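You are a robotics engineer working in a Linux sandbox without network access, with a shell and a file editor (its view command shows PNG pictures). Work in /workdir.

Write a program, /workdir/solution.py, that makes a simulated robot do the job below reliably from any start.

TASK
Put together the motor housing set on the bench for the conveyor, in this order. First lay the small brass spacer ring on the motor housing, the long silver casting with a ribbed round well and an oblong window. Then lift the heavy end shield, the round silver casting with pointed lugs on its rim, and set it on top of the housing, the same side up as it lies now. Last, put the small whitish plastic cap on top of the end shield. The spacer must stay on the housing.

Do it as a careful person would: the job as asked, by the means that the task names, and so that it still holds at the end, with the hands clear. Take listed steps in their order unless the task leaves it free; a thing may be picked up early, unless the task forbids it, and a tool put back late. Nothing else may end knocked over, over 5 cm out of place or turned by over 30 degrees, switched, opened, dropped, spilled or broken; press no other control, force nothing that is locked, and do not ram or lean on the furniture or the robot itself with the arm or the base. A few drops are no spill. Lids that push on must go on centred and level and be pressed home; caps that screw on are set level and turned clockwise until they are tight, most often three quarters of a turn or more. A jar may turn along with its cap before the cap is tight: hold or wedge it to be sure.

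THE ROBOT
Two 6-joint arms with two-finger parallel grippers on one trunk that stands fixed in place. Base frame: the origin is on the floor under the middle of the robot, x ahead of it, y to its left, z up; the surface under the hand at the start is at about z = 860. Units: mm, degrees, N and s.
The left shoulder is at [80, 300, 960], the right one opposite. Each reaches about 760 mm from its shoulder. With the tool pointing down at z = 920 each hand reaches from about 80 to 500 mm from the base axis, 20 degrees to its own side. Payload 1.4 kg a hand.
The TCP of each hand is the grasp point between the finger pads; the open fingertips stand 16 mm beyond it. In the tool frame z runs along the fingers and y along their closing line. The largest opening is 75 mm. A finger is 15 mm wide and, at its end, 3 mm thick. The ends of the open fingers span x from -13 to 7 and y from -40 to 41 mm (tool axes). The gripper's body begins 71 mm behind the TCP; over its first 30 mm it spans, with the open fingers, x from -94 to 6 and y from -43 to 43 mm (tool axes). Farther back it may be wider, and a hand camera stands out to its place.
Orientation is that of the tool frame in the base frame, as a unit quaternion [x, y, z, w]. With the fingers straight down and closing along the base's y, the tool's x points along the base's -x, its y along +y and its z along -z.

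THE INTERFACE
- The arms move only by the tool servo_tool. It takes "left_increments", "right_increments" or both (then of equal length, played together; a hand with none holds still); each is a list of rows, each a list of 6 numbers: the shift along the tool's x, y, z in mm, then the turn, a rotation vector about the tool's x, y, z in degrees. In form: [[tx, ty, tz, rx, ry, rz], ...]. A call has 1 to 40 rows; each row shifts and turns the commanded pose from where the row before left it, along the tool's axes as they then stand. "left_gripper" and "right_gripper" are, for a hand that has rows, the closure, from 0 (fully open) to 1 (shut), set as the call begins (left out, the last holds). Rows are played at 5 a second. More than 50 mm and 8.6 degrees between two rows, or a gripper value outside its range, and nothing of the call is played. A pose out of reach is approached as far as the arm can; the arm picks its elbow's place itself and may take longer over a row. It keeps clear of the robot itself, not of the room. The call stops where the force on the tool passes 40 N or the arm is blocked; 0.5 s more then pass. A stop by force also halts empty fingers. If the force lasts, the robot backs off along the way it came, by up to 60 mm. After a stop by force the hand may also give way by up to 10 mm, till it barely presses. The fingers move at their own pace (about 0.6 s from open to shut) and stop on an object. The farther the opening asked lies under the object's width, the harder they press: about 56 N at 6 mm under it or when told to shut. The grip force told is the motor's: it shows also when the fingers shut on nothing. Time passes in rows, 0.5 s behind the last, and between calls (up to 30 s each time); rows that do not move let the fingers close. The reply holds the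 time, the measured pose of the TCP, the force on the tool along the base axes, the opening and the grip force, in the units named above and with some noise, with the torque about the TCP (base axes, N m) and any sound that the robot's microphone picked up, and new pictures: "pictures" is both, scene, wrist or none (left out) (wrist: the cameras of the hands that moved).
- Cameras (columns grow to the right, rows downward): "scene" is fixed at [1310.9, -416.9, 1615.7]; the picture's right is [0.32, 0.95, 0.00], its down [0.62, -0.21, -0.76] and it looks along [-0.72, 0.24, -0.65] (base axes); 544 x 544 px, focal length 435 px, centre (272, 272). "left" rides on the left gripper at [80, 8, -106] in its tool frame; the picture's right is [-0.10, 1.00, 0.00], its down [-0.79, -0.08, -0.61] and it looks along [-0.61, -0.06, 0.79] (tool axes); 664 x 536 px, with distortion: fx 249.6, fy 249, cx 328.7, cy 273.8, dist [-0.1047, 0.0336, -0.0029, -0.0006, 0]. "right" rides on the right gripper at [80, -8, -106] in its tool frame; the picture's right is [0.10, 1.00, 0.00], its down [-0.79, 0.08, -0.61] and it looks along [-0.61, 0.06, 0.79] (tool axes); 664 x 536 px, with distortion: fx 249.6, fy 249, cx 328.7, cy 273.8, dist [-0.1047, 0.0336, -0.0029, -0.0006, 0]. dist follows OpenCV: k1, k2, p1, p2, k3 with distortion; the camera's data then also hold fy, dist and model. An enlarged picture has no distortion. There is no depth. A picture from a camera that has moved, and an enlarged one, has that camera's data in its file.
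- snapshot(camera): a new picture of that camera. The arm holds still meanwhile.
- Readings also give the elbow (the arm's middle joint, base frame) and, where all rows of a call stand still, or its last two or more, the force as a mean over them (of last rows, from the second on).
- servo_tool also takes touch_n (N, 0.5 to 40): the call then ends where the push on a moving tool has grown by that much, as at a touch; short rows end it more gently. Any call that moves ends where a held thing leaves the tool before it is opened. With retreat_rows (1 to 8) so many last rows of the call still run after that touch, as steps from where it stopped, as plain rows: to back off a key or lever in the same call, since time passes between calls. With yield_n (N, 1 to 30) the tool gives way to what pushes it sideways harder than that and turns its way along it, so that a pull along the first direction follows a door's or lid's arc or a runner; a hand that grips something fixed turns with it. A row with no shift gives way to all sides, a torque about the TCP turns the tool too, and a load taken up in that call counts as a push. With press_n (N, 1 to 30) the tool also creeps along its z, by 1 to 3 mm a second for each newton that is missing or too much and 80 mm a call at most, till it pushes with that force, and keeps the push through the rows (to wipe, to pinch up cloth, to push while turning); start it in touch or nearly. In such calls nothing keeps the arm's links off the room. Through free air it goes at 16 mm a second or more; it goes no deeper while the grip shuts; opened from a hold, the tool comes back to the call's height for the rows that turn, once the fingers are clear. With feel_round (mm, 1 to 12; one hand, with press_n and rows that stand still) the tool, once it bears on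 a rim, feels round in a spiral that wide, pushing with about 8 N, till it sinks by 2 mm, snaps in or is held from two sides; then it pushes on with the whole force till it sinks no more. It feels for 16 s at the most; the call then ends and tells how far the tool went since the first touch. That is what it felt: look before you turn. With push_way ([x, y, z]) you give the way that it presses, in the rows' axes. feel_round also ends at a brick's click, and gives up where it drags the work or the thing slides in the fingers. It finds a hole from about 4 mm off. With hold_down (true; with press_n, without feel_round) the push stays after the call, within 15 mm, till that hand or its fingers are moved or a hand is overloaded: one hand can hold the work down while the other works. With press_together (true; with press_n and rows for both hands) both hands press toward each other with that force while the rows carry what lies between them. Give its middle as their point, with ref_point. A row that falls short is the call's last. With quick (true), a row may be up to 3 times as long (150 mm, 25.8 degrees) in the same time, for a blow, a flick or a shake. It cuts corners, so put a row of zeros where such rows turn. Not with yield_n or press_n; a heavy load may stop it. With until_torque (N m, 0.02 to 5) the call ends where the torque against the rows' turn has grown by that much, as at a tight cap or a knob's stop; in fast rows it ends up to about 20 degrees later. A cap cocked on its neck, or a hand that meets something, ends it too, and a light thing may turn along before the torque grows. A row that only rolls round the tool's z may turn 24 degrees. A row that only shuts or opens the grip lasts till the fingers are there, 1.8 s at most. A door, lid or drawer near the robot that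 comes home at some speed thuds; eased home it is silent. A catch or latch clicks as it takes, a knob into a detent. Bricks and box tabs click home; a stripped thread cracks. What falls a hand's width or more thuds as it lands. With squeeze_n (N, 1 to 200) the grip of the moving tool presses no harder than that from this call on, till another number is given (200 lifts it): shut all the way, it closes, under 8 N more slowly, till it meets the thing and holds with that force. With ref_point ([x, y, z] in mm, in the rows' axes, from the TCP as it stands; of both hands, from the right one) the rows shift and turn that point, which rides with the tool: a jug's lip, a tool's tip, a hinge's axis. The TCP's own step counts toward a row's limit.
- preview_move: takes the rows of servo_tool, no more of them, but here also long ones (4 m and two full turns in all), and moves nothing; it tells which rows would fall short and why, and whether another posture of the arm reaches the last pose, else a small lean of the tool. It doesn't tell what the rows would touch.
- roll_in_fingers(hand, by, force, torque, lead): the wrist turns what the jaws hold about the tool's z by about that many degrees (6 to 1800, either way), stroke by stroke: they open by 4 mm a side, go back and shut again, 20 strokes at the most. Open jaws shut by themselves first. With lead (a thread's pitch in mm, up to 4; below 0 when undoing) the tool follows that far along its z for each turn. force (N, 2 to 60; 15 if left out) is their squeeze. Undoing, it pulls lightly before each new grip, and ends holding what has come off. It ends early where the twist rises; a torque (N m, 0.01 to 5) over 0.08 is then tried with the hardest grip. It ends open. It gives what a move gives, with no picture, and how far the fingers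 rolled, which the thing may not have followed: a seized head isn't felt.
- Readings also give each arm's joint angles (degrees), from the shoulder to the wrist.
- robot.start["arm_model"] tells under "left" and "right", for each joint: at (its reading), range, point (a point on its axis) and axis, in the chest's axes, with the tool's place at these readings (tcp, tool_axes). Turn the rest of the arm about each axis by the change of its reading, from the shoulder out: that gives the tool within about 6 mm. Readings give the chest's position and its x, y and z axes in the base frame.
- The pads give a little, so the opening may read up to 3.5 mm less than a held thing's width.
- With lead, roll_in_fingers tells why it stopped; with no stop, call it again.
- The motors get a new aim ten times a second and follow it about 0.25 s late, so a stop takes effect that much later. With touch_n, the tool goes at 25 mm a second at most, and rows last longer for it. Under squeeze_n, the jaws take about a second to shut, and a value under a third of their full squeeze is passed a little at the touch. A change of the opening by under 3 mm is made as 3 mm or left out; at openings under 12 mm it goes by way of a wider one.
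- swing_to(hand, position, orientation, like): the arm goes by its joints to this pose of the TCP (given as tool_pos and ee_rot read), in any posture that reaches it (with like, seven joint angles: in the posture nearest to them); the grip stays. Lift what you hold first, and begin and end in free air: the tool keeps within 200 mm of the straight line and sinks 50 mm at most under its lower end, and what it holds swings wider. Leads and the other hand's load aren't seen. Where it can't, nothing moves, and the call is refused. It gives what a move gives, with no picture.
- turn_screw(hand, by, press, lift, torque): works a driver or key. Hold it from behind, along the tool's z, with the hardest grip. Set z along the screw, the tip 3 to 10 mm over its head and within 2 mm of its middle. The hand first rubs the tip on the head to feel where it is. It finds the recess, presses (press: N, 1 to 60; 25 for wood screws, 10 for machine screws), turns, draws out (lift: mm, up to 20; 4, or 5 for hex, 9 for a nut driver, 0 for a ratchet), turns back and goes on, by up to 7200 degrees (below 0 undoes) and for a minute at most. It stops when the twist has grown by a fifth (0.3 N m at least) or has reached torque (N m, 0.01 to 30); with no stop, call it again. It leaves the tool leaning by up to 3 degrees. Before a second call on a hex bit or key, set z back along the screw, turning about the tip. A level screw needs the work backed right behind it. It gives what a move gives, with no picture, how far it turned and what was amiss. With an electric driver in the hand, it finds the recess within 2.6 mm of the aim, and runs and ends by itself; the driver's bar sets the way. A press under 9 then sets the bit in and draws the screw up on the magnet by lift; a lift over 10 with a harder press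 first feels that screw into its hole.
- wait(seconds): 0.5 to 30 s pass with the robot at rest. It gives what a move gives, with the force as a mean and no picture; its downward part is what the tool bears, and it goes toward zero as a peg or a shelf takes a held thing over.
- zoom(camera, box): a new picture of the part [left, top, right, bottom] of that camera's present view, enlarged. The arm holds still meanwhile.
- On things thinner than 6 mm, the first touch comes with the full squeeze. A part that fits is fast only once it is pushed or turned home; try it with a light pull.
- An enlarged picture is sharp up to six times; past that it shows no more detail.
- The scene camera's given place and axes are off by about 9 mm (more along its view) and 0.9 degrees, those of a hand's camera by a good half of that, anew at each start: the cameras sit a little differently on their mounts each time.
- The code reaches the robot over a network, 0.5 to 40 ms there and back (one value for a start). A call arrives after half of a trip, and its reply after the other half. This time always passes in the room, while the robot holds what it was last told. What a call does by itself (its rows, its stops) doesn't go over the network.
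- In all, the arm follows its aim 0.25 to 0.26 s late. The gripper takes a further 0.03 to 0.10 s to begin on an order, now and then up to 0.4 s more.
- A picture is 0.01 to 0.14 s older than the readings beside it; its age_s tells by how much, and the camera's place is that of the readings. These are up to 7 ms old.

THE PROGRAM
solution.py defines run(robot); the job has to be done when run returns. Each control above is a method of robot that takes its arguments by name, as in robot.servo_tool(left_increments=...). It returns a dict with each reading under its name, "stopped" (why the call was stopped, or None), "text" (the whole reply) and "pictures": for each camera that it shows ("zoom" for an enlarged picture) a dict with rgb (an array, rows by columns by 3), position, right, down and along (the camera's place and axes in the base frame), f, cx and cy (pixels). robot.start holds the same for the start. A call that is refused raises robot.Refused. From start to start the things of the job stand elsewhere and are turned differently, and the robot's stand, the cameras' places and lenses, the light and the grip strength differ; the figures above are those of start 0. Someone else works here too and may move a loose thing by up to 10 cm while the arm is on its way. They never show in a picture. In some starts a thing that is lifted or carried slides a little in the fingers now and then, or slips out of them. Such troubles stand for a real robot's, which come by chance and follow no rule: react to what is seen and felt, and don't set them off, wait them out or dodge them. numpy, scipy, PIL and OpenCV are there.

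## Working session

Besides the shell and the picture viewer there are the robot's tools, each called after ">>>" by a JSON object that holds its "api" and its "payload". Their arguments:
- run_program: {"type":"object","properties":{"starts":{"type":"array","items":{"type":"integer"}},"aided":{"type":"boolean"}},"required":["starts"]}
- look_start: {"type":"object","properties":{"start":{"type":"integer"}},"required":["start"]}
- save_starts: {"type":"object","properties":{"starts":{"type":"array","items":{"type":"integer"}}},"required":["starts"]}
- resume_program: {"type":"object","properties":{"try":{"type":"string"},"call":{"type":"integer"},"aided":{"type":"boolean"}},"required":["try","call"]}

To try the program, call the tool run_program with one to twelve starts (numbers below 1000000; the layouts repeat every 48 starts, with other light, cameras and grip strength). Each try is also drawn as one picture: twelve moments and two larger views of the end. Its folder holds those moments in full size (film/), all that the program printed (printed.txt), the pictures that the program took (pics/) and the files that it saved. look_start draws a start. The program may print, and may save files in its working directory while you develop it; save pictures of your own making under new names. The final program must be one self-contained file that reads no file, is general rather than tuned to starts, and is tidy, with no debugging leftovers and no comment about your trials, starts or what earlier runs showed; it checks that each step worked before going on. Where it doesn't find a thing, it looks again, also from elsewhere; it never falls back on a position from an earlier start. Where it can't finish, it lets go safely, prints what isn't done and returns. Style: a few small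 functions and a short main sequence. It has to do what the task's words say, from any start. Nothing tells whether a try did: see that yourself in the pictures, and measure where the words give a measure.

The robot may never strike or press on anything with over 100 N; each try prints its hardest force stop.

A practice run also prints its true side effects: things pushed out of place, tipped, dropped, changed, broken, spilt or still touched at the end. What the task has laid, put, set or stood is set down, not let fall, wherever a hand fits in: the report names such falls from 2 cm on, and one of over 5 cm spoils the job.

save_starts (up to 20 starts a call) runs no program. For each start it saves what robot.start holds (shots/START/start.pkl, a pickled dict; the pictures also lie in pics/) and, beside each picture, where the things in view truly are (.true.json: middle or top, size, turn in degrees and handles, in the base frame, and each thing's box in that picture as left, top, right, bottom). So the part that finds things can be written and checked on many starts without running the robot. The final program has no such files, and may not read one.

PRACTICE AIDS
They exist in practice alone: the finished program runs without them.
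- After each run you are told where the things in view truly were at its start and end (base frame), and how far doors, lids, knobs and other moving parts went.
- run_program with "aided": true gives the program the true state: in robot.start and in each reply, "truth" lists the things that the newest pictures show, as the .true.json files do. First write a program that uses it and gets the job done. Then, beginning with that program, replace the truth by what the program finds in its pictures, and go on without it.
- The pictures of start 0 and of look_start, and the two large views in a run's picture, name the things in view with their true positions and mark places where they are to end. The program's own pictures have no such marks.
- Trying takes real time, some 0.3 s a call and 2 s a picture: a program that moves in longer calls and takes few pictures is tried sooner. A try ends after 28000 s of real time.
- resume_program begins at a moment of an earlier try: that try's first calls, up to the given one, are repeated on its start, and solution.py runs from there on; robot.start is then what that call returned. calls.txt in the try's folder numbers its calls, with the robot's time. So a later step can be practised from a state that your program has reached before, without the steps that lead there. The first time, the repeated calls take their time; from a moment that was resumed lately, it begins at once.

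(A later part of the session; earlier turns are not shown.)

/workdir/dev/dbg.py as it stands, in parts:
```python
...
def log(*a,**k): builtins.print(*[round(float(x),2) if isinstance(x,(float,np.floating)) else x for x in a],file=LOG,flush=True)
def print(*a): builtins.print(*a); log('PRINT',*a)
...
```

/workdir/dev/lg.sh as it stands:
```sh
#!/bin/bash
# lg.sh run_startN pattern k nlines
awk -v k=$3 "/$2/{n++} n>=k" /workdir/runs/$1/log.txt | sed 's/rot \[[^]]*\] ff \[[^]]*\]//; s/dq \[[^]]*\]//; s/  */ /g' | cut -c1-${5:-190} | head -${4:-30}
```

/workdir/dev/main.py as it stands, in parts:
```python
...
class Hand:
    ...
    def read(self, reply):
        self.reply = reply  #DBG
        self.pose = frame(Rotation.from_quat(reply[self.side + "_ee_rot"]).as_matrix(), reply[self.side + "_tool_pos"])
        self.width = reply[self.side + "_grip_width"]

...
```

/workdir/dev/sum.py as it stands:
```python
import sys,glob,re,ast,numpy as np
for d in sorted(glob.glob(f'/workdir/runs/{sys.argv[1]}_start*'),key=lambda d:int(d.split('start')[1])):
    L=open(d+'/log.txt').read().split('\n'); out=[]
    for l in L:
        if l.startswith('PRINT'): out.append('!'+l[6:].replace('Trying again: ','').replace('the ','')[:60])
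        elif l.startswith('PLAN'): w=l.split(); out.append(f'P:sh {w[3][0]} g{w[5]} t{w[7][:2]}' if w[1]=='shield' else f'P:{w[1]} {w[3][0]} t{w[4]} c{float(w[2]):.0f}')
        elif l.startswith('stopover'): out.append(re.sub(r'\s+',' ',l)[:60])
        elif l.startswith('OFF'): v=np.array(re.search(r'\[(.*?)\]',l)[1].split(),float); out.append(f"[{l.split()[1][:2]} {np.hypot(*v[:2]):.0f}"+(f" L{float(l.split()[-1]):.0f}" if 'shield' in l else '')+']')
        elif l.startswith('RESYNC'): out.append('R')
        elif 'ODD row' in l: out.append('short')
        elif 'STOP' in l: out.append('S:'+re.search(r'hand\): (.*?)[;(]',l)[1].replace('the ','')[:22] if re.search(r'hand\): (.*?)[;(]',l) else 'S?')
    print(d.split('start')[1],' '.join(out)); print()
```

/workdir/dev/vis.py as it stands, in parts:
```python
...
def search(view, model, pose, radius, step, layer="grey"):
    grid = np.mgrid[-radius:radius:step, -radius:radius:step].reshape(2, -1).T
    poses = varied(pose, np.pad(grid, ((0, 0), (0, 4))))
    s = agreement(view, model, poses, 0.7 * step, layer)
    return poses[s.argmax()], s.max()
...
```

>>> {"api": "run_program", "payload": {"starts": [44,45,46,47,42,40,36,17,19,2,11,24], "aided": true}}

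```text
start 44: the program ran to its end; ended at 374 s after 266 calls; force stops 0; side effects: none; picture: runs/040_start44/film.png
truly, at the start (base frame, mm): twelve millimetre brass spacer middle [612.0, 105.0, 866.0], turned -170.0 degrees; motor housing middle [584.0, -136.0, 899.0], turned -4.0 degrees; end shield middle [480.0, -482.0, 884.0], turned -86.0 degrees; blanking cap middle [655.0, 215.0, 870.0], turned 19.0 degrees; kitchen scale tare button middle [654.0, 545.0, 879.0], slid to -0.0 (shut 0.0, open 2.0); ball bearing middle [828.0, 203.0, 872.0], turned -90.0 degrees
truly, at the end (base frame, mm): motor housing middle [584.0, -136.0, 899.0], turned -4.0 degrees; end shield middle [628.0, -139.0, 962.0], turned -104.0 degrees; blanking cap middle [627.0, -138.0, 996.0], turned -27.0 degrees
truly, parts that move: kitchen scale tare button slides from 0 (shut) to 2 (open) mm: -0 at the start, -0 to -0 on the way, -0 at the end; gauge plunger slides from 0 (shut) to 35 (open) mm: -0 at the start, -0 to -0 on the way, -0 at the end; heater start button slides from 0 (shut) to 4 (open) mm: -0 at the start, -0 to -0 on the way, -0 at the end; mains switch turns from -45 (shut) to 45 (open) degrees: 45 at the start, 45 to 45 on the way, 45 at the end
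Trying again: the end shield did not follow the hand.
Trying again: the end shield did not follow the hand.
Done.

start 45: the program ran to its end; ended at 257 s after 177 calls; force stops 0; side effects: none; picture: runs/040_start45/film.png
truly, at the start (base frame, mm): twelve millimetre brass spacer middle [505.0, 275.0, 866.0], turned -9.0 degrees; motor housing middle [556.0, 29.0, 899.0], turned 178.0 degrees; end shield middle [548.0, -370.0, 884.0], turned -12.0 degrees; blanking cap middle [666.0, 311.0, 870.0], turned -169.0 degrees; kitchen scale tare button middle [604.0, 545.0, 879.0], slid to -0.0 (shut 0.0, open 2.0); kitchen scale middle [690.0, 600.0, 869.0], turned -90.0 degrees
truly, at the end (base frame, mm): motor housing middle [556.0, 29.0, 899.0], turned 178.0 degrees; end shield middle [514.0, 36.0, 962.0], turned -20.0 degrees; blanking cap middle [515.0, 28.0, 996.0], turned 161.0 degrees
truly, parts that move: kitchen scale tare button slides from 0 (shut) to 2 (open) mm: -0 at the start, -0 to -0 on the way, -0 at the end; heater start button slides from 0 (shut) to 4 (open) mm: -0 at the start, -0 to -0 on the way, -0 at the end; gauge plunger slides from 0 (shut) to 35 (open) mm: -0 at the start, -0 to -0 on the way, -0 at the end; mains switch turns from -45 (shut) to 45 (open) degrees: 45 at the start, 45 to 45 on the way, 45 at the end; end zone switch turns from -45 (shut) to 45 (open) degrees: 0 at the start, 0 to 0 on the way, 0 at the end
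Done.

start 46: the program ran to its end; ended at 281 s after 207 calls; force stops 0; side effects: none; picture: runs/040_start46/film.png
truly, at the start (base frame, mm): twelve millimetre brass spacer middle [518.0, 291.0, 866.0], turned 74.0 degrees; motor housing middle [622.0, -19.0, 899.0], turned -177.0 degrees; end shield middle [492.0, -391.0, 884.0], turned 170.0 degrees; blanking cap middle [689.0, 193.0, 870.0], turned 101.0 degrees; kitchen scale middle [690.0, 600.0, 869.0], turned -90.0 degrees
truly, at the end (base frame, mm): motor housing middle [622.0, -19.0, 899.0], turned -178.0 degrees; end shield middle [572.0, -27.0, 962.0], turned 136.0 degrees; blanking cap middle [576.0, -24.0, 996.0], turned 83.0 degrees
truly, parts that move: kitchen scale tare button slides from 0 (shut) to 2 (open) mm: -0 at the start, -0 to -0 on the way, -0 at the end; gauge plunger slides from 0 (shut) to 35 (open) mm: -0 at the start, -0 to -0 on the way, -0 at the end; heater start button slides from 0 (shut) to 4 (open) mm: -0 at the start, -0 to -0 on the way, -0 at the end; end zone switch turns from -45 (shut) to 45 (open) degrees: 0 at the start, 0 to 0 on the way, 0 at the end; line switch turns from -45 (shut) to 45 (open) degrees: 0 at the start, 0 to 0 on the way, 0 at the end
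Trying again: the spacer is not where it was.
Done.

start 47: the program ran to its end; ended at 399 s after 294 calls; force stops 0; side effects: none; picture: runs/040_start47/film.png
truly, at the start (base frame, mm): twelve millimetre brass spacer middle [389.0, 252.0, 866.0], turned -175.0 degrees; motor housing middle [507.0, -53.0, 899.0], turned 177.0 degrees; end shield middle [514.0, -460.0, 884.0], turned 14.0 degrees; blanking cap middle [614.0, 263.0, 870.0], turned -71.0 degrees; kitchen scale tare button middle [604.0, 495.0, 879.0], slid to -0.0 (shut 0.0, open 2.0); ball bearing middle [709.0, 328.0, 872.0], turned -90.0 degrees; ball bearing middle [709.0, 233.0, 872.0], turned -70.0 degrees; bearing tray middle [751.0, 280.0, 877.0], turned -90.0 degrees
truly, at the end (base frame, mm): motor housing middle [507.0, -53.0, 899.0], turned 177.0 degrees; end shield middle [461.0, -50.0, 962.0], turned 32.0 degrees; blanking cap middle [463.0, -57.0, 996.0], turned -110.0 degrees
truly, parts that move: kitchen scale tare button slides from 0 (shut) to 2 (open) mm: -0 at the start, -0 to -0 on the way, -0 at the end; gauge plunger slides from 0 (shut) to 35 (open) mm: -0 at the start, -0 to -0 on the way, -0 at the end; heater start button slides from 0 (shut) to 4 (open) mm: -0 at the start, -0 to -0 on the way, -0 at the end; mains switch turns from -45 (shut) to 45 (open) degrees: 45 at the start, 45 to 45 on the way, 45 at the end
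Trying again: the spacer did not come up with the hand.
Trying again: the spacer is not where it was.
Trying again: the end shield did not follow the hand.
Trying again: the end shield did not follow the hand.
Trying again: the end shield did not follow the hand.
Done.

start 42: the program ran to its end; ended at 392 s after 271 calls; force stops 0; side effects: none; picture: runs/040_start42/film.png
truly, at the start (base frame, mm): twelve millimetre brass spacer middle [464.0, 333.0, 866.0], turned -145.0 degrees; motor housing middle [712.0, 120.0, 899.0], turned -178.0 degrees; end shield middle [563.0, -281.0, 884.0], turned 28.0 degrees; blanking cap middle [760.0, 315.0, 870.0], turned 104.0 degrees
truly, at the end (base frame, mm): motor housing middle [713.0, 120.0, 899.0], turned -179.0 degrees; end shield middle [662.0, 117.0, 962.0], turned -20.0 degrees; blanking cap middle [666.0, 112.0, 996.0], turned 84.0 degrees
truly, parts that move: kitchen scale tare button slides from 0 (shut) to 2 (open) mm: -0 at the start, -0 to -0 on the way, -0 at the end; gauge plunger slides from 0 (shut) to 35 (open) mm: -0 at the start, -0 to -0 on the way, -0 at the end; heater start button slides from 0 (shut) to 4 (open) mm: -0 at the start, -0 to -0 on the way, -0 at the end; mains switch turns from -45 (shut) to 45 (open) degrees: 45 at the start, 45 to 45 on the way, 45 at the end; end zone switch turns from -45 (shut) to 45 (open) degrees: 0 at the start, 0 to 0 on the way, 0 at the end
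Trying again: the end shield did not follow the hand.
Done.

start 40: the program ran to its end; ended at 735 s after 516 calls; force stops 1, the hardest at 40 N; side effects: none; picture: runs/040_start40/film.png
truly, at the start (base frame, mm): twelve millimetre brass spacer middle [415.0, 298.0, 866.0], turned 158.0 degrees; motor housing middle [668.0, 37.0, 899.0], turned 178.0 degrees; end shield middle [552.0, -361.0, 884.0], turned -46.0 degrees; blanking cap middle [621.0, 290.0, 870.0], turned 168.0 degrees; kitchen scale tare button middle [604.0, 545.0, 879.0], slid to -0.0 (shut 0.0, open 2.0); kitchen scale middle [690.0, 600.0, 869.0], turned -90.0 degrees; ball bearing middle [824.0, 283.0, 872.0], turned -70.0 degrees; ball bearing middle [824.0, 378.0, 872.0], turned -90.0 degrees
truly, at the end (base frame, mm): motor housing middle [668.0, 37.0, 899.0], turned 178.0 degrees; end shield middle [637.0, 39.0, 962.0], turned -37.0 degrees; blanking cap middle [632.0, 37.0, 996.0], turned 136.0 degrees
truly, parts that move: kitchen scale tare button slides from 0 (shut) to 2 (open) mm: -0 at the start, -0 to -0 on the way, -0 at the end; line switch turns from -45 (shut) to 45 (open) degrees: 0 at the start, 0 to 0 on the way, 0 at the end; end zone switch turns from -45 (shut) to 45 (open) degrees: 0 at the start, 0 to 0 on the way, 0 at the end; gauge plunger slides from 0 (shut) to 35 (open) mm: -0 at the start, -0 to -0 on the way, -0 at the end; heater start button slides from 0 (shut) to 4 (open) mm: -0 at the start, -0 to -0 on the way, -0 at the end; mains switch turns from -45 (shut) to 45 (open) degrees: 45 at the start, 45 to 45 on the way, 45 at the end
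Done.

start 36: the program ran to its end; ended at 355 s after 243 calls; force stops 0; side effects: none; picture: runs/040_start36/film.png
truly, at the start (base frame, mm): twelve millimetre brass spacer middle [432.0, 400.0, 866.0], turned -119.0 degrees; motor housing middle [710.0, 98.0, 899.0], turned -180.0 degrees; end shield middle [624.0, -239.0, 884.0], turned -90.0 degrees; blanking cap middle [763.0, 319.0, 870.0], turned -58.0 degrees; steel pinion middle [740.0, -500.0, 871.0], turned -90.0 degrees; kitchen scale tare button middle [704.0, 745.0, 879.0], slid to -0.0 (shut 0.0, open 2.0)
truly, at the end (base frame, mm): motor housing middle [710.0, 98.0, 899.0], turned 180.0 degrees; end shield middle [665.0, 94.0, 962.0], turned -99.0 degrees; blanking cap middle [660.0, 93.0, 996.0], turned -81.0 degrees
truly, parts that move: kitchen scale tare button slides from 0 (shut) to 2 (open) mm: -0 at the start, -0 to -0 on the way, -0 at the end; gauge plunger slides from 0 (shut) to 35 (open) mm: -0 at the start, -0 to -0 on the way, -0 at the end; end zone switch turns from -45 (shut) to 45 (open) degrees: 0 at the start, 0 to 0 on the way, 0 at the end; mains switch turns from -45 (shut) to 45 (open) degrees: 45 at the start, 45 to 45 on the way, 45 at the end; line switch turns from -45 (shut) to 45 (open) degrees: 0 at the start, 0 to 0 on the way, 0 at the end
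Done.

start 17: the program ran to its end; ended at 387 s after 230 calls; force stops 0; side effects: none; picture: runs/040_start17/film.png
truly, at the start (base frame, mm): twelve millimetre brass spacer middle [438.0, 308.0, 866.0], turned -88.0 degrees; motor housing middle [708.0, 134.0, 899.0], turned 177.0 degrees; end shield middle [507.0, -289.0, 884.0], turned 6.0 degrees; blanking cap middle [646.0, 437.0, 870.0], turned 159.0 degrees; kitchen scale tare button middle [604.0, 645.0, 879.0], slid to -0.0 (shut 0.0, open 2.0); ball bearing middle [816.0, 383.0, 872.0], turned -70.0 degrees
truly, at the end (base frame, mm): motor housing middle [708.0, 134.0, 899.0], turned 177.0 degrees; end shield middle [665.0, 138.0, 962.0], turned -7.0 degrees; blanking cap middle [671.0, 133.0, 996.0], turned 129.0 degrees
truly, parts that move: kitchen scale tare button slides from 0 (shut) to 2 (open) mm: -0 at the start, -0 to -0 on the way, -0 at the end; line switch turns from -45 (shut) to 45 (open) degrees: 0 at the start, 0 to 0 on the way, 0 at the end; end zone switch turns from -45 (shut) to 45 (open) degrees: 0 at the start, 0 to 0 on the way, 0 at the end; index button slides from 0 (shut) to 4 (open) mm: -0 at the start, -0 to -0 on the way, -0 at the end; mains switch turns from -45 (shut) to 45 (open) degrees: 45 at the start, 45 to 45 on the way, 45 at the end; gauge plunger slides from 0 (shut) to 35 (open) mm: -0 at the start, -0 to -0 on the way, -0 at the end; heater start button slides from 0 (shut) to 4 (open) mm: -0 at the start, -0 to -0 on the way, -0 at the end
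Trying again: the end shield did not follow the hand.
Done.

start 19: the program ran to its end; ended at 274 s after 194 calls; force stops 0; side effects: none; picture: runs/040_start19/film.png
truly, at the start (base frame, mm): twelve millimetre brass spacer middle [373.0, 494.0, 866.0], turned -73.0 degrees; motor housing middle [645.0, 240.0, 899.0], turned 8.0 degrees; end shield middle [490.0, -179.0, 884.0], turned 52.0 degrees; blanking cap middle [570.0, 562.0, 870.0], turned -5.0 degrees; steel pinion middle [640.0, -500.0, 871.0], turned -90.0 degrees
truly, at the end (base frame, mm): motor housing middle [645.0, 240.0, 899.0], turned 8.0 degrees; end shield middle [678.0, 242.0, 962.0], turned 54.0 degrees; blanking cap middle [680.0, 241.0, 996.0], turned -44.0 degrees
truly, parts that move: kitchen scale tare button slides from 0 (shut) to 2 (open) mm: -0 at the start, -0 to -0 on the way, -0 at the end; line switch turns from -45 (shut) to 45 (open) degrees: 0 at the start, 0 to 0 on the way, 0 at the end; end zone switch turns from -45 (shut) to 45 (open) degrees: 0 at the start, 0 to 0 on the way, 0 at the end; mains switch turns from -45 (shut) to 45 (open) degrees: 45 at the start, 45 to 45 on the way, 45 at the end; index button slides from 0 (shut) to 4 (open) mm: -0 at the start, -0 to -0 on the way, -0 at the end; press button slides from 0 (shut) to 4 (open) mm: -0 at the start, -0 to -0 on the way, -0 at the end; gauge plunger slides from 0 (shut) to 35 (open) mm: -0 at the start, -0 to -0 on the way, -0 at the end; heater start button slides from 0 (shut) to 4 (open) mm: -0 at the start, -0 to -0 on the way, -0 at the end
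Done.

start 2: the program ran to its end; ended at 276 s after 198 calls; force stops 0; side effects: none; picture: runs/040_start2/film.png
truly, at the start (base frame, mm): twelve millimetre brass spacer middle [527.0, 199.0, 866.0], turned -117.0 degrees; motor housing middle [557.0, -100.0, 899.0], turned 0.0 degrees; end shield middle [548.0, -503.0, 884.0], turned 1.0 degrees; blanking cap middle [646.0, 262.0, 870.0], turned -91.0 degrees; kitchen scale tare button middle [654.0, 495.0, 879.0], slid to -0.0 (shut 0.0, open 2.0); kitchen scale middle [740.0, 550.0, 869.0], turned -90.0 degrees; ball bearing middle [828.0, 248.0, 872.0], turned -90.0 degrees
truly, at the end (base frame, mm): motor housing middle [557.0, -100.0, 899.0], turned 0.0 degrees; end shield middle [598.0, -101.0, 962.0], turned 29.0 degrees; blanking cap middle [601.0, -104.0, 996.0], turned -146.0 degrees
truly, parts that move: kitchen scale tare button slides from 0 (shut) to 2 (open) mm: -0 at the start, -0 to -0 on the way, -0 at the end; gauge plunger slides from 0 (shut) to 35 (open) mm: -0 at the start, -0 to -0 on the way, -0 at the end; heater start button slides from 0 (shut) to 4 (open) mm: -0 at the start, -0 to -0 on the way, -0 at the end
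Done.

start 11: the program ran to its end; ended at 324 s after 198 calls; force stops 0; side effects: none; picture: runs/040_start11/film.png
truly, at the start (base frame, mm): twelve millimetre brass spacer middle [426.0, 335.0, 866.0], turned 155.0 degrees; motor housing middle [593.0, 135.0, 899.0], turned -1.0 degrees; end shield middle [588.0, -363.0, 884.0], turned 36.0 degrees; blanking cap middle [672.0, 403.0, 870.0], turned -168.0 degrees
truly, at the end (base frame, mm): motor housing middle [593.0, 136.0, 899.0], turned -1.0 degrees; end shield middle [630.0, 133.0, 962.0], turned 30.0 degrees; blanking cap middle [635.0, 130.0, 996.0], turned 168.0 degrees
truly, parts that move: kitchen scale tare button slides from 0 (shut) to 2 (open) mm: -0 at the start, -0 to -0 on the way, -0 at the end; gauge plunger slides from 0 (shut) to 35 (open) mm: -0 at the start, -0 to -0 on the way, -0 at the end; heater start button slides from 0 (shut) to 4 (open) mm: -0 at the start, -0 to -0 on the way, -0 at the end
Done.

start 24: the program ran to its end; ended at 374 s after 240 calls; force stops 0; side effects: none; picture: runs/040_start24/film.png
truly, at the start (base frame, mm): twelve millimetre brass spacer middle [371.0, 431.0, 866.0], turned -95.0 degrees; motor housing middle [723.0, 121.0, 899.0], turned -176.0 degrees; end shield middle [491.0, -221.0, 884.0], turned -97.0 degrees; blanking cap middle [602.0, 497.0, 870.0], turned 125.0 degrees; steel pinion middle [640.0, -500.0, 871.0], turned -90.0 degrees; ball bearing middle [778.0, 382.0, 872.0], turned -70.0 degrees; upper bench drawer middle [489.0, -703.0, 713.0], slid to 0.0 (shut 0.0, open 380.0); ball bearing middle [778.0, 477.0, 872.0], turned -90.0 degrees; bearing tray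 middle [820.0, 429.0, 877.0], turned -90.0 degrees
truly, at the end (base frame, mm): motor housing middle [723.0, 121.0, 899.0], turned -176.0 degrees; end shield middle [673.0, 108.0, 962.0], turned -138.0 degrees; blanking cap middle [672.0, 113.0, 996.0], turned 85.0 degrees
truly, parts that move: upper bench drawer slides from 0 (shut) to 380 (open) mm: 0 at the start, 0 to 0 on the way, 0 at the end; kitchen scale tare button slides from 0 (shut) to 2 (open) mm: -0 at the start, -0 to -0 on the way, -0 at the end; gauge plunger slides from 0 (shut) to 35 (open) mm: -0 at the start, -0 to -0 on the way, -0 at the end; index button slides from 0 (shut) to 4 (open) mm: -0 at the start, -0 to -0 on the way, -0 at the end; line switch turns from -45 (shut) to 45 (open) degrees: 0 at the start, 0 to 0 on the way, 0 at the end; press button slides from 0 (shut) to 4 (open) mm: -0 at the start, -0 to -0 on the way, -0 at the end; end zone switch turns from -45 (shut) to 45 (open) degrees: 0 at the start, 0 to 0 on the way, 0 at the end; emergency stop slides from 0 (shut) to 8 (open) mm: 0 at the start, 0 to 0 on the way, 0 at the end
Trying again: the spacer is not where it was.
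Done.
```

```bash
cd /workdir; python3 dev/sum.py 040 | cut -c1-330
```

```text
2 [sp 307] P:spacer r t48 c86 [sp 6] [sh 403 L1] P:sh r g56 t36 [sh 256 L19] P:sh r g238 t36 [sh 7 L1] [ca 370] stopover 32.69 [450. 150. 860.] direct inf P:cap l t32 c13 [ca 296] P:cap r t48 c19 [ca 1] !Done.

11 [sp 288] P:spacer l t40 c30 [sp 5] [sh 495 L1] P:sh r g56 t52 [sh 242 L18] P:sh r g238 t52 [sh 46 L1] P:sh l g56 t44 [sh 7 L1] [ca 282] P:cap l t48 c27 [ca 3] !Done.

17 [sp 281] P:spacer l t44 c47 [sp 6] [sh 452 L1] P:sh r g112 t24 [sh 393 L1] P:sh l g56 t44 [sh 249 L18] P:sh l g238 t48 S:held thing left tool !end shield did not follow hand. [sh 224 L20] P:sh l g238 t48 [sh 20 L0] P:sh l g112 t48 [sh 4 L0] [ca 301] P:cap l t52 c43 [ca 6] !Done.

19 [sp 394] P:spacer l t44 c40 [sp 10] [sh 461 L0] P:sh l g56 t52 R [sh 284 L17] P:sh r g238 t52 [sh 121 L0] P:sh l g182 t44 [sh 7 L0] [ca 336] P:cap l t52 c38 [ca 3] !Done.

24 [sp 444] stopover 122.91 [390. 30. 860.] direct 119.98 P:spacer l t48 c120 !spacer is not where it was. [sp 421] stopover 127.75 [390. 30. 860.] direct 127.68 P:spacer l t48 c128 [sp 2] [sh 380 L1] P:sh r g238 t28 [sh 378 L1] P:sh l g182 t52 [sh 247 L19] P:sh l g0 t48 [sh 20 L1] P:sh l g0 t48 [sh 10 L1] [ca 393] P:cap l t52 c

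36 [sp 378] P:spacer l t44 c56 [sp 11] [sh 343 L2] P:sh r g182 t52 [sh 245 L22] P:sh r g0 t52 [sh 58 L2] P:sh l g182 t52 [sh 7 L0] [ca 241] P:cap l t56 c70 [ca 10] !Done.

40 [sp 328] P:spacer l t40 c29 S:force on tool passed i [sp 328] P:spacer l t40 c32 [sp 16] P:spacer l t40 c44 [sp 20] P:spacer l t40 c49 [sp 19] P:spacer l t40 c54 [sp 15] P:spacer l t40 c59 [sp 15] P:spacer l t40 c64 [sp 14] P:spacer l t40 c67 [sp 14] P:spacer l t40 c71 [sp 12] [sh 406 L1] P:sh r g112 t40 [sh 254 L19] P:sh r g

42 [sp 293] P:spacer l t44 c58 [sp 9] [sh 414 L0] P:sh r g112 t36 S:held thing left tool !end shield did not follow hand. [sh 413 L1] P:sh r g112 t32 [sh 380 L0] P:sh l g56 t52 [sh 249 L18] P:sh r g238 t52 [sh 66 L0] P:sh l g112 t52 [sh 9 L0] [ca 222] P:cap l t56 c78 [ca 15] P:cap l t56 c76 [ca 6] !Done.

44 [sp 245] P:spacer r t48 c101 [sp 5] [sh 368 L1] P:sh r g182 t28 S:held thing left tool !end shield did not follow hand. [sh 316 L1] P:sh r g182 t36 [sh 245 L21] P:sh r g0 t36 S:held thing left tool !end shield did not follow hand. [sh 247 L20] P:sh r g0 t36 [sh 10 L1] P:sh r g238 t44 [sh 2 L1] [ca 357] stopover 34.72 [420. 90

45 [sp 239] P:spacer l t32 c14 [sp 6] [sh 401 L1] P:sh r g112 t28 [sh 251 L18] P:sh r g293 t32 [sh 11 L1] P:sh l g238 t40 [sh 2 L1] [ca 313] P:cap l t44 c18 [ca 4] !Done.

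46 [sp 309] P:spacer l t40 c34 !spacer is not where it was. [sp 266] P:spacer l t40 c36 [sp 6] [sh 370 L1] P:sh r g293 t28 [sh 245 L19] P:sh r g112 t36 [sh 16 L1] P:sh l g56 t48 [sh 4 L1] [ca 238] P:cap l t48 c31 [ca 1] !Done.

47 [sp 303] P:spacer l t36 c14 S:held thing left tool !spacer did not come up with hand. [sp 306] P:spacer l t36 c18 !spacer is not where it was. [sp 290] P:spacer l t36 c18 [sp 2] [sh 412 L1] P:sh r g56 t28 S:held thing left tool !end shield did not follow hand. [sh 374 L0] P:sh r g56 t24 S:held thing left tool !end shield did 
```

View /workdir/runs/040_start40/film.png

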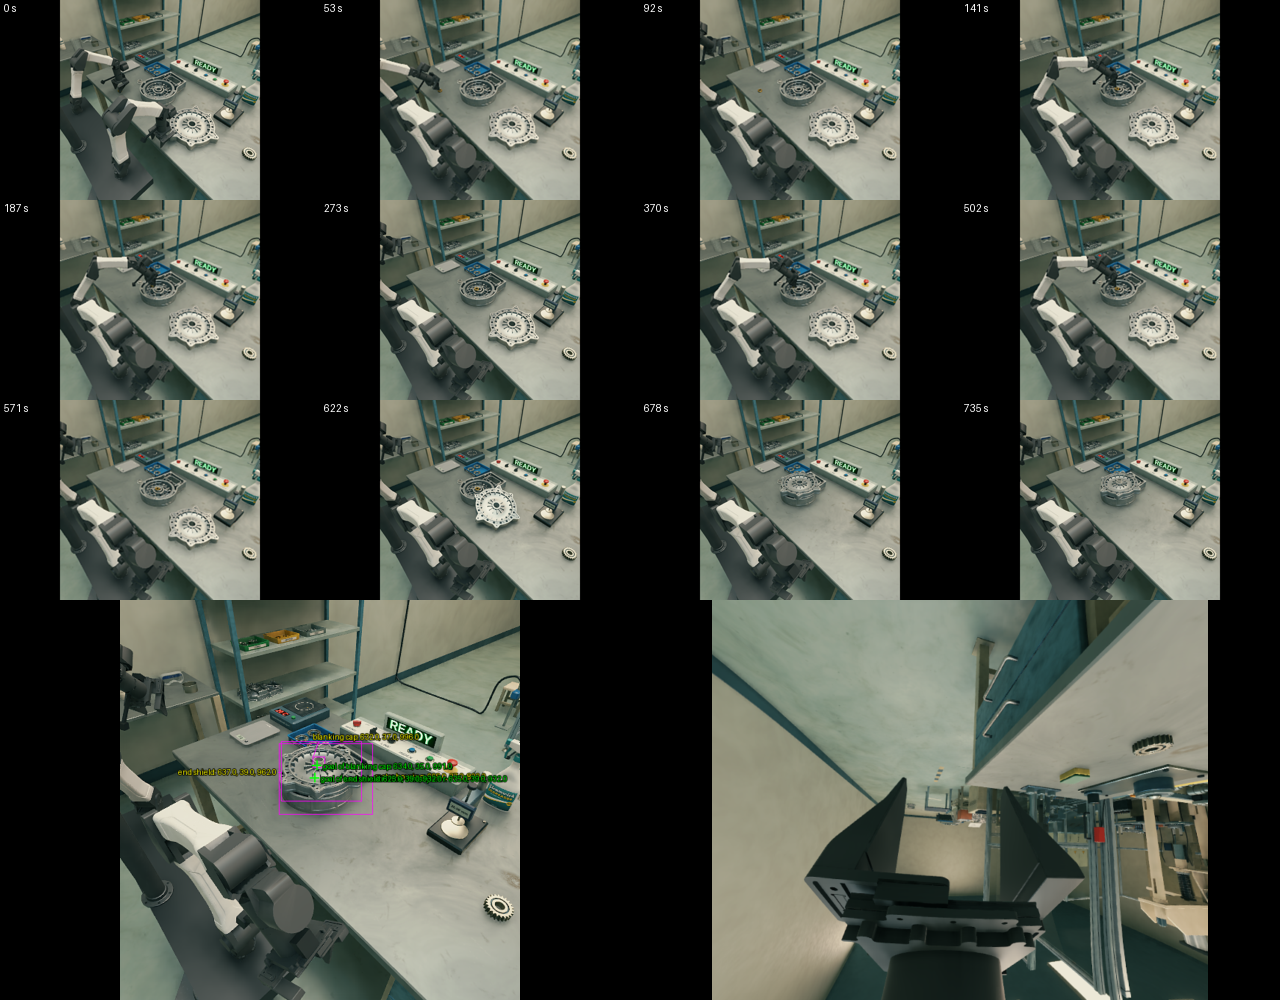

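```bash
cd /workdir; grep -E "OFF|TRUTH|mount|correction|STOP|PLAN" runs/040_start40/log.txt | cut -c1-260 | head -50; dev/lg.sh 040_start40 "PLAN spacer" 1 34 250
```

```text
mount left [ 4.  -1.9 -1. ] 0.87
correction [-20.7  27.2 -15.2]
OFF spacer [-209.   252.7  -47. ]
   TRUTH [('spacer', [415.0, 298.0, 866.0], 158.0, 0), ('cap', [621.0, 290.0, 870.0], 168.0, 0), ('shield', [552.0, -361.0, 884.0], -46.0, 0), ('housing', [668.0, 37.0, 899.0], 178.0, 0)]
PLAN spacer 28.55 left 40 -1.84 3.73 [401.2 310.9 860. ] [610.2  58.2 919. ]
  t=59.6 l grip goal [413.  300.2 862.8] err [0. 0. 0.] rot [0. 0. 0.] ff [0. 0. 0.] lag 0 dq [0. 0. 0. 0. 0. 0.] F [-0.2, 0.4, -0.3] w 55.5 g 0.0 STOP stopped in row 1 (left hand): the force on the tool passed its limit at 40 N (the readings are from after th
OFF spacer [-209.   252.9  -47. ]
   TRUTH [('spacer', [415.0, 298.0, 866.0], 158.0, 0), ('cap', [621.0, 290.0, 870.0], 168.0, 0), ('shield', [552.0, -361.0, 884.0], -46.0, 0), ('housing', [668.0, 37.0, 899.0], 178.0, 0)]
PLAN spacer 32.36 left 40 -11.86 -6.27 [401.2 311.1 860. ] [610.2  58.2 919. ]
OFF spacer [-15.3   3.6  12. ]
   TRUTH [('spacer', [613.0, 46.0, 923.0], 135.0, 0), ('cap', [621.0, 290.0, 870.0], 168.0, 0), ('shield', [552.0, -361.0, 884.0], -46.0, 0), ('housing', [668.0, 37.0, 899.0], 178.0, 0)]
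PLAN spacer 43.67 left 40 -15.99 3.73 [594.9  61.8 919. ] [610.2  58.2 919. ]
OFF spacer [-19.4   3.8  12. ]
   TRUTH [('spacer', [609.0, 47.0, 923.0], 154.0, 0), ('cap', [621.0, 290.0, 870.0], 168.0, 0), ('shield', [552.0, -361.0, 884.0], -46.0, 0), ('housing', [668.0, 37.0, 899.0], 178.0, 0)]
PLAN spacer 48.85 left 40 14.15 -6.27 [590.8  62.  919. ] [610.2  58.2 919. ]
OFF spacer [-18.5   3.5  12. ]
   TRUTH [('spacer', [610.0, 46.0, 923.0], 133.0, 0), ('cap', [621.0, 290.0, 870.0], 168.0, 0), ('shield', [552.0, -361.0, 884.0], -46.0, 0), ('housing', [668.0, 37.0, 899.0], 178.0, 0)]
PLAN spacer 53.73 left 40 -15.86 3.73 [591.7  61.7 919. ] [610.2  58.2 919. ]
OFF spacer [-15.2   3.   12. ]
   TRUTH [('spacer', [613.0, 46.0, 923.0], 145.0, 0), ('cap', [621.0, 290.0, 870.0], 168.0, 0), ('shield', [552.0, -361.0, 884.0], -46.0, 0), ('housing', [668.0, 37.0, 899.0], 178.0, 0)]
PLAN spacer 58.9 left 40 14.06 -6.27 [594.9  61.2 919. ] [610.1  58.2 919. ]
OFF spacer [-14.5  -0.2  12. ]
   TRUTH [('spacer', [614.0, 42.0, 923.0], 129.0, 0), ('cap', [621.0, 290.0, 870.0], 168.0, 0), ('shield', [552.0, -361.0, 884.0], -46.0, 0), ('housing', [668.0, 37.0, 899.0], 178.0, 0)]
PLAN spacer 63.61 left 40 24.32 3.73 [595.7  57.9 919. ] [610.2  58.1 919. ]
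OFF spacer [-13.6  -1.   12. ]
   TRUTH [('spacer', [615.0, 42.0, 923.0], 112.0, 0), ('cap', [621.0, 290.0, 870.0], 168.0, 0), ('shield', [552.0, -361.0, 884.0], -46.0, 0), ('housing', [668.0, 37.0, 899.0], 178.0, 0)]
PLAN spacer 66.92 left 40 -15.65 -6.27 [596.5  57.2 919. ] [610.2  58.2 919. ]
OFF spacer [-13.5   3.2  12. ]
   TRUTH [('spacer', [615.0, 46.0, 923.0], 121.0, 0), ('cap', [621.0, 290.0, 870.0], 168.0, 0), ('shield', [552.0, -361.0, 884.0], -46.0, 0), ('housing', [668.0, 37.0, 899.0], 178.0, 0)]
PLAN spacer 70.98 left 40 13.96 13.72 [596.6  61.5 919. ] [610.1  58.3 919. ]
OFF spacer [-11.8   0.8  12. ]
   TRUTH [('spacer', [617.0, 44.0, 923.0], 121.0, 0), ('cap', [621.0, 290.0, 870.0], 168.0, 0), ('shield', [552.0, -361.0, 884.0], -46.0, 0), ('housing', [668.0, 37.0, 899.0], 178.0, 0)]
OFF shield [ -75.6 -398.8  -11. ] 0.51
   TRUTH [('spacer', [617.0, 44.0, 923.0], 121.0, 0), ('cap', [621.0, 290.0, 870.0], 168.0, 0), ('shield', [552.0, -361.0, 884.0], -46.0, 0), ('housing', [668.0, 37.0, 899.0], 178.0, 0)]
PLAN shield 50.64 right gap 112 tilt 40.0 steps 24 end [ 558.5 -178.9  953.6]
mount right [-1.3  2.  -1.8] 0.81
   TRUTH [('spacer', [617.0, 44.0, 923.0], 121.0, 0), ('shield', [571.0, -199.0, 931.0], -35.0, 19), ('housing', [668.0, 37.0, 899.0], 178.0, 0)]
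OFF shield [ -60.6 -247.1   34.6] 19.02
   TRUTH [('spacer', [617.0, 44.0, 923.0], 121.0, 0), ('cap', [621.0, 290.0, 870.0], 168.0, 0), ('shield', [571.0, -199.0, 931.0], -35.0, 19), ('housing', [668.0, 37.0, 899.0], 178.0, 0)]
PLAN shield 25.96 right gap 293 tilt 48.0 steps 21 end [610.2  58.2 986. ]
   TRUTH [('spacer', [617.0, 44.0, 923.0], 121.0, 0), ('shield', [636.0, 37.0, 962.0], -37.0, 0), ('housing', [668.0, 37.0, 899.0], 178.0, 0)]
OFF shield [ 6.6 -5.5 67. ] 0.57
   TRUTH [('spacer', [617.0, 44.0, 923.0], 121.0, 0), ('cap', [621.0, 290.0, 870.0], 168.0, 0), ('shield', [637.0, 39.0, 962.0], -37.0, 0), ('housing', [668.0, 37.0, 899.0], 178.0, 0)]
OFF cap [ -11.2  254.1 -106. ]
   TRUTH [('spacer', [617.0, 44.0, 923.0], 121.0, 0), ('cap', [621.0, 290.0, 870.0], 168.0, 0), ('shield', [637.0, 39.0, 962.0], -37.0, 0), ('housing', [668.0, 37.0, 899.0], 178.0, 0)]
PLAN cap 31.94 left 52 -0.73 3.93 [605.7 306.9 860. ] [616.9  52.9 986. ]
OFF cap [-2.   2.1 20. ]
   TRUTH [('cap', [632.0, 37.0, 996.0], 136.0, 0), ('shield', [637.0, 39.0, 962.0], -37.0, 0), ('housing', [668.0, 37.0, 899.0], 178.0, 0)]
PLAN spacer 28.55 left 40 -1.84 3.73 [401.2 310.9 860. ] [610.2 58.2 919. ]
 t=45.6 l goal [ 291.3 310.9 1027.8] err [ 2.3 -1.8 4.3] lag 4 F [2.1, 1.1, 2.7] w 75.0 g 0.0 
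 t=47.1 l goal [336.8 310.9 962.8] err [-1.2 1.9 -3.4] lag 3 F [-1.7, -1.0, 0.9] w 75.0 g 0.1 
 t=47.8 l goal [336.8 310.9 962.8] err [-0.8 0.4 -1.8] lag 4 F [-0.1, 0.4, -1.9] w 75.0 g 0.1 
 LOC 11 spacer from [203. 317. 990.] at [410.1 297.8 851.2] d [ 8.8 -13.1 -20.8] lean 5.36 yaw -0.02 score 0.76 hub 0.76 [0.76, 0.21, 0.76]
CLOSE spacer 85 play [ 0.4 -6.1 0. ] shift [ 19.7 -12.3 -13.6] corr [10.9 0.8 7.1]
 t=51.5 l goal [388.1 298.6 904.1] err [-0.6 0.2 -0.8] lag 3 F [-1.6, 0.1, 3.4] w 75.0 g 0.1 
 LOC 12 spacer from [256. 305. 933.] at [415.9 297.9 855.2] d [5.9 0.1 3.9] lean 8.52 yaw -0.08 score 0.65 hub 0.65 [0.65, 0.31, 0.23, 0.12, 0.65, 0.3]
CLOSE spacer 40 play [ 0.9 -9.3 0. ] shift [-0.6 0. -0.8] corr [4.4 0.7 2.4]
 t=54.6 l goal [395.8 298.6 891.3] err [-0.1 0.3 -0.3] lag 3 F [1.8, -1.0, 3.1] w 75.0 g 0.1 
 t=56.9 l grip goal [396. 298.4 890.3] err [0. 0. 0.] lag 3 F [0.9, 0.8, 1.7] w 61.9 g 0.0 
 t=58.8 l goal [415.4 298.6 857.3] err [-4. 0.1 5.5] lag 8 F [-13.1, -1.1, 9.2] w 61.8 g 0.0 
 t=59.6 l grip goal [413. 300.2 862.8] err [0. 0. 0.] lag 0 F [-0.2, 0.4, -0.3] w 55.5 g 0.0 STOP stopped in row 1 (left hand): the force on the tool passed its limit at 40 N (the readings are from after the stop); the commanded pose is now the measu
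 t=61.0 l goal [415.4 298.6 888.3] err [-0.2 -1.3 1.8] lag 6 F [-0.7, -0.2, -3.9] w 55.7 g 0.1 
VIA [415.2 297.3 890.1] [432.4 188.8 958. ] [ 549.7 80.2 1021.8] 204.97
 t=63.0 l goal [432.4 188.8 958. ] err [-1.4 -2.1 0.7] lag 2 F [-4.5, 2.3, -2.5] w 55.7 g 0.0 
 t=65.4 l goal [ 549.7 80.2 1021.8] err [-0.7 -2.3 2.6] lag 3 F [-10.8, 4.3, -6.5] w 55.7 g 0.1 
 t=66.1 l goal [ 549.7 80.2 1021.8] err [0.3 0.1 0.4] lag 7 F [3.0, -1.6, 2.4] w 55.7 g 0.1 
 LOC 13 housing from [ 427. 131. 1050.] at [619. 52.5 903.5] d [ 8.8 -5.7 -15.5] lean 4.92 yaw 178.56 score 0.59 hub 0.75 [0.19, 0.77, 0.18, 0.19, 0.22, 0.77, 0.23]
CLOSE housing 85 play [-1.7 -4.7 -0.8] shift [16.7 -9.6 -9.4] corr [ 7.9 -3.9 6.1]
 t=70.0 l goal [596. 59.9 967.4] err [-0.1 -1.2 4.8] lag 8 F [1.4, -2.3, 2.3] w 55.7 g 0.1 
 t=70.7 l goal [596. 59.9 967.4] err [-0.7 -0.6 -1. ] lag 7 F [6.0, -3.5, 2.6] w 55.7 g 0.0 
 LOC 14 housing from [473. 111. 996.] at [625. 49.5 908. ] d [ 6. -3. 4.5] lean 4.8 yaw 179.02 score 0.52 hub 0.7 [0.73, 0.23, 0.25, 0.18, 0.21, 0.73, 0.25]
CLOSE housing 40 play [-1.8 -4.6 -1.2] shift [ 1.1 -0.9 0.7] corr [ 3. -1.8 2.3]
 t=73.9 l goal [605. 56.2 956. ] err [-1.4 1.6 -2.6] lag 6 F [-13.0, 6.7, -3.1] w 55.7 g 0.0 
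 t=74.6 l goal [605. 56.2 956. ] err [-0. 0.6 0.2] lag 5 F [-7.3, 2.0, -2.4] w 55.7 g 0.1 
 t=76.1 l goal [619.5 50.9 934. ] err [ 0.7 -0.9 -0.2] lag 5 F [-13.9, 5.5, -2.9] w 55.7 g 0.0 
 t=77.6 l goal [623.4 49.4 920.5] err [ 1.3 -1.1 2.3] lag 11 F [-2.6, 1.2, 0.2] w 55.7 g 0.1 
 t=79.9 l grip goal [627. 47.2 922.7] err [0. 0. 0.] lag 11 F [-4.0, 1.1, -0.1] w 61.6 g 0.1 
 t=81.8 l goal [597.4 58. 967.7] err [ 2.5 -0.8 -1. ] lag 6 F [4.6, -1.8, -0.2] w 61.6 g 0.0 
 t=84.2 l grip goal [596.6 58.3 964.9] err [0. 0. 0.] lag 6 F [0.6, 0.6, -1.1] w 74.7 g 0.1 
 t=85.9 l goal [ 534. 81. 1060.] err [ 1.7 -0.3 -1.3] lag 9 F [-1.4, 1.1, -2.3] w 74.7 g 0.0 
 t=92.0 l goal [ 240.1 451.1 1166.8] err [ 2.6 -1.7 2.5] lag 5 F [1.7, -2.7, -5.4] w 74.7 g 0.0 
 LOC 15 housing from [ -34. -667. 1644.] at [610.5 58.5 918.7] d [ 0.3 0.3 -0.3] lean 0.21 yaw 177.78 score 0.71 hub 0.9 [0.85, 0.17, 0.13, 0.2, 0.15, 0.85, 0.12]
```

```bash
cd /workdir; cat runs/03[6-9]_*/printed.txt runs/040_*/printed.txt | grep -E "Trying|Not done" | sort | uniq -c | sort -rn; ls -d runs/03[6-9]_* runs/040_* | wc -l
for d in runs/03[5-9]_* runs/040_*; do python3 - $d <<'E'
import sys,re
d=sys.argv[1]
try: L=open(d+'/log.txt').read().split('\n')
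except: sys.exit()
plan=None
for i,l in enumerate(L):
    if l.startswith('PLAN'): plan=l.split()[1]; pl=l
    if 'left the tool' in l and plan in('spacer','cap'):
        nxt=next((x for x in L[i:] if 'TRUTH' in x),'')
        m=re.search(r"\('%s', (\[[^\]]*\]), [-\d.]+, (\d+)"%plan,nxt)
        prev=next((x for x in L[i::-1] if 'TRUTH' in x),'')
        m0=re.search(r"\('%s', (\[[^\]]*\])"%plan,prev)
        g=re.search(r"goal (\[[^\]]*\]) err (\[[^\]]*\])",l)
        a=[float(x) for x in g[1][1:-1].split()];b=[float(x) for x in g[2][1:-1].split()]
        print(d[5:],plan,'from',m0 and m0[1],'hand at',[round(x+y) for x,y in zip(a,b)],'->',m and (m[1],m[2]))
E
done
```

```text
     23 Trying again: the cap is not where it was.
     15 Trying again: the spacer is not where it was.
     15 Trying again: the end shield did not follow the hand.
     13 Trying again: the arm did not get to its place.
      8 Trying again: the end shield is not where it was.
      5 Trying again: the spacer did not come up with the hand.
      5 Trying again: the part did not stay in the hand.
      3 Trying again: the cap did not come up with the hand.
      2 Trying again: the spacer cannot be brought to its place.
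      2 Not done: the cap on the end shield (the cap would not stay on the end shield).
      1 Trying again: the arm was stopped on its way.
      1 Not done: the end shield on the housing, the cap on the end shield (the end shield could not be centred on the housing).
      1 Not done: the cap on the end shield (the end shield was not found).
      1 Not done: the cap on the end shield (the cap was not found).
      1 Not done: finding the castings, the spacer on the housing, the end shield on the housing, the cap on the end shield (the housing was not found).
58
035_start5 spacer from [376.0, 184.0, 866.0] hand at [332, 127, 987] -> None
036_start1 cap from [628.0, 368.0, 870.0] hand at [623, 364, 893] -> ('[626.0, 366.0, 870.0]', '0')
036_start11 spacer from [426.0, 335.0, 866.0] hand at [455, 318, 945] -> ('[439.0, 330.0, 866.0]', '0')
036_start2 cap from [445.0, 120.0, 870.0] hand at [441, 59, 1037] -> None
037_start15 spacer from [448.0, 127.0, 866.0] hand at [537, -165, 983] -> ('[536.0, -147.0, 923.0]', '0')
037_start15 spacer from [536.0, -147.0, 923.0] hand at [499, -169, 1022] -> ('[498.0, -163.0, 923.0]', '0')
037_start15 spacer from [498.0, -163.0, 923.0] hand at [498, -163, 959] -> ('[491.0, -162.0, 923.0]', '0')
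037_start15 spacer from [491.0, -162.0, 923.0] hand at [489, -162, 962] -> ('[486.0, -164.0, 923.0]', '0')
037_start7 spacer from [415.0, 27.0, 866.0] hand at [454, 17, 982] -> ('[464.0, 40.0, 866.0]', '0')
039_start36 cap from [763.0, 319.0, 870.0] hand at [689, 348, 980] -> ('[721.0, 334.0, 870.0]', '0')
039_start37 cap from [716.0, 135.0, 870.0] hand at [711, 133, 892] -> ('[429.0, 26.0, 870.0]', '0')
040_start47 spacer from [389.0, 252.0, 866.0] hand at [388, 251, 903] -> ('[384.0, 254.0, 866.0]', '0')
```

```bash
cd /workdir; cat runs/036_start2/printed.txt; grep -E "TRUTH|OFF|PLAN|STOP" runs/036_start2/log.txt | tail -12 | cut -c1-250; ls runs/036_start2/film runs/036_start2/pics | head -100 | tr '\n' ' '
```

```text
Trying again: the spacer is not where it was.
Trying again: the part did not stay in the hand.
Not done: the cap on the end shield (the cap was not found).
   TRUTH [('spacer', [591.0, -103.0, 923.0], -146.0, 0), ('cap', [646.0, 262.0, 870.0], -91.0, 0), ('shield', [542.0, -342.0, 932.0], 24.0, 18), ('housing', [557.0, -100.0, 899.0], 0.0, 0)]
PLAN shield 18.0 right gap 238 tilt 36.0 steps 21 end [ 590.3 -112.   986. ]
   TRUTH [('shield', [599.0, -101.0, 962.0], 29.0, 0), ('housing', [557.0, -100.0, 899.0], 0.0, 0)]
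OFF shield [ 3.7 -5.3 67. ] 0.71
   TRUTH [('cap', [646.0, 262.0, 870.0], -91.0, 0), ('shield', [599.0, -100.0, 962.0], 29.0, 0), ('housing', [557.0, -100.0, 899.0], 0.0, 0)]
OFF cap [  35.1  367.5 -106. ]
   TRUTH [('cap', [646.0, 262.0, 870.0], -91.0, 0), ('shield', [599.0, -100.0, 962.0], 29.0, 0), ('housing', [557.0, -100.0, 899.0], 0.0, 0)]
PLAN cap 12.8 left 32 5.0 4.78 [629.2 250.2 860. ] [450. 120. 860.]
OFF cap [-147.  239. -106.]
   TRUTH [('cap', [445.0, 120.0, 870.0], -121.0, 0), ('shield', [599.0, -100.0, 962.0], 29.0, 0), ('housing', [557.0, -100.0, 899.0], 0.0, 0)]
PLAN cap 21.2 right 44 -7.45 1.11 [447.1 121.7 860. ] [ 594.1 -117.3  986. ]
  t=337.7 r  goal [ 441.4   57.  1038. ] err [-0.2  2.1 -1.3] rot [0.  0.1 0.2] ff [0. 0. 0.] lag 0 dq [0. 0. 0. 0. 0. 0.] F [-2.8, -2.3, -1.6] w 21.1 g 0.1 STOP stopped in row 8 (right hand): the held thing left the tool; the commanded pose is now t
runs/036_start2/film: 00_0s.png 01_23s.png 02_57s.png 03_80s.png 04_112s.png 05_143s.png 06_183s.png 07_219s.png 08_262s.png 09_307s.png 10_405s.png 11_443s.png  runs/036_start2/pics: 000_left.json 000_left.png 000_right.json 000_right.png 000_scene.json 000_scene.png 006_zoom.json 006_zoom.png 010_zoom.json 010_zoom.png 012_right.json 012_right.png 015_zoom.json 015_zoom.png 016_zoom.json 016_zoom.png 017_zoom.json 017_zoom.png 018_zoom.json 018_zoom.png 019_scene.json 019_scene.png 025_right.json 025_right.png 027_zoom.json 027_zoom.png 031_right.json 031_right.png 033_zoom.json 033_zoom.png 037_zoom.json 037_zoom.png 038_zoom.json 038_zoom.png 039_scene.json 039_scene.png 045_right.json 045_right.png 047_zoom.json 047_zoom.png 052_right.json 052_right.png 054_zoom.json 054_zoom.png 073_right.json 073_right.png 076_right.json 076_right.png 090_zoom.json 090_zoom.png 091_zoom.json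 091_zoom.png 093_zoom.json 093_zoom.png 094_zoom.json 094_zoom.png 095_zoom.json 095_zoom.png 096_zoom.json 096_zoom.png 097_scene.json 097_scene.png 101_right.json 101_right.png 104_zoom.json 104_zoom.png 108_right.json 108_right.png 110_zoom.json 110_zoom.png 123_right.json 123_right.png 128_right.json 128_right.png 142_zoom.json 142_zoom.png 143_zoom.json 143_zoom.png 144_scene.json 144_scene.png 145_zoom.json 145_zoom.png 146_zoom.json 146_zoom.png 147_scene.json 
```

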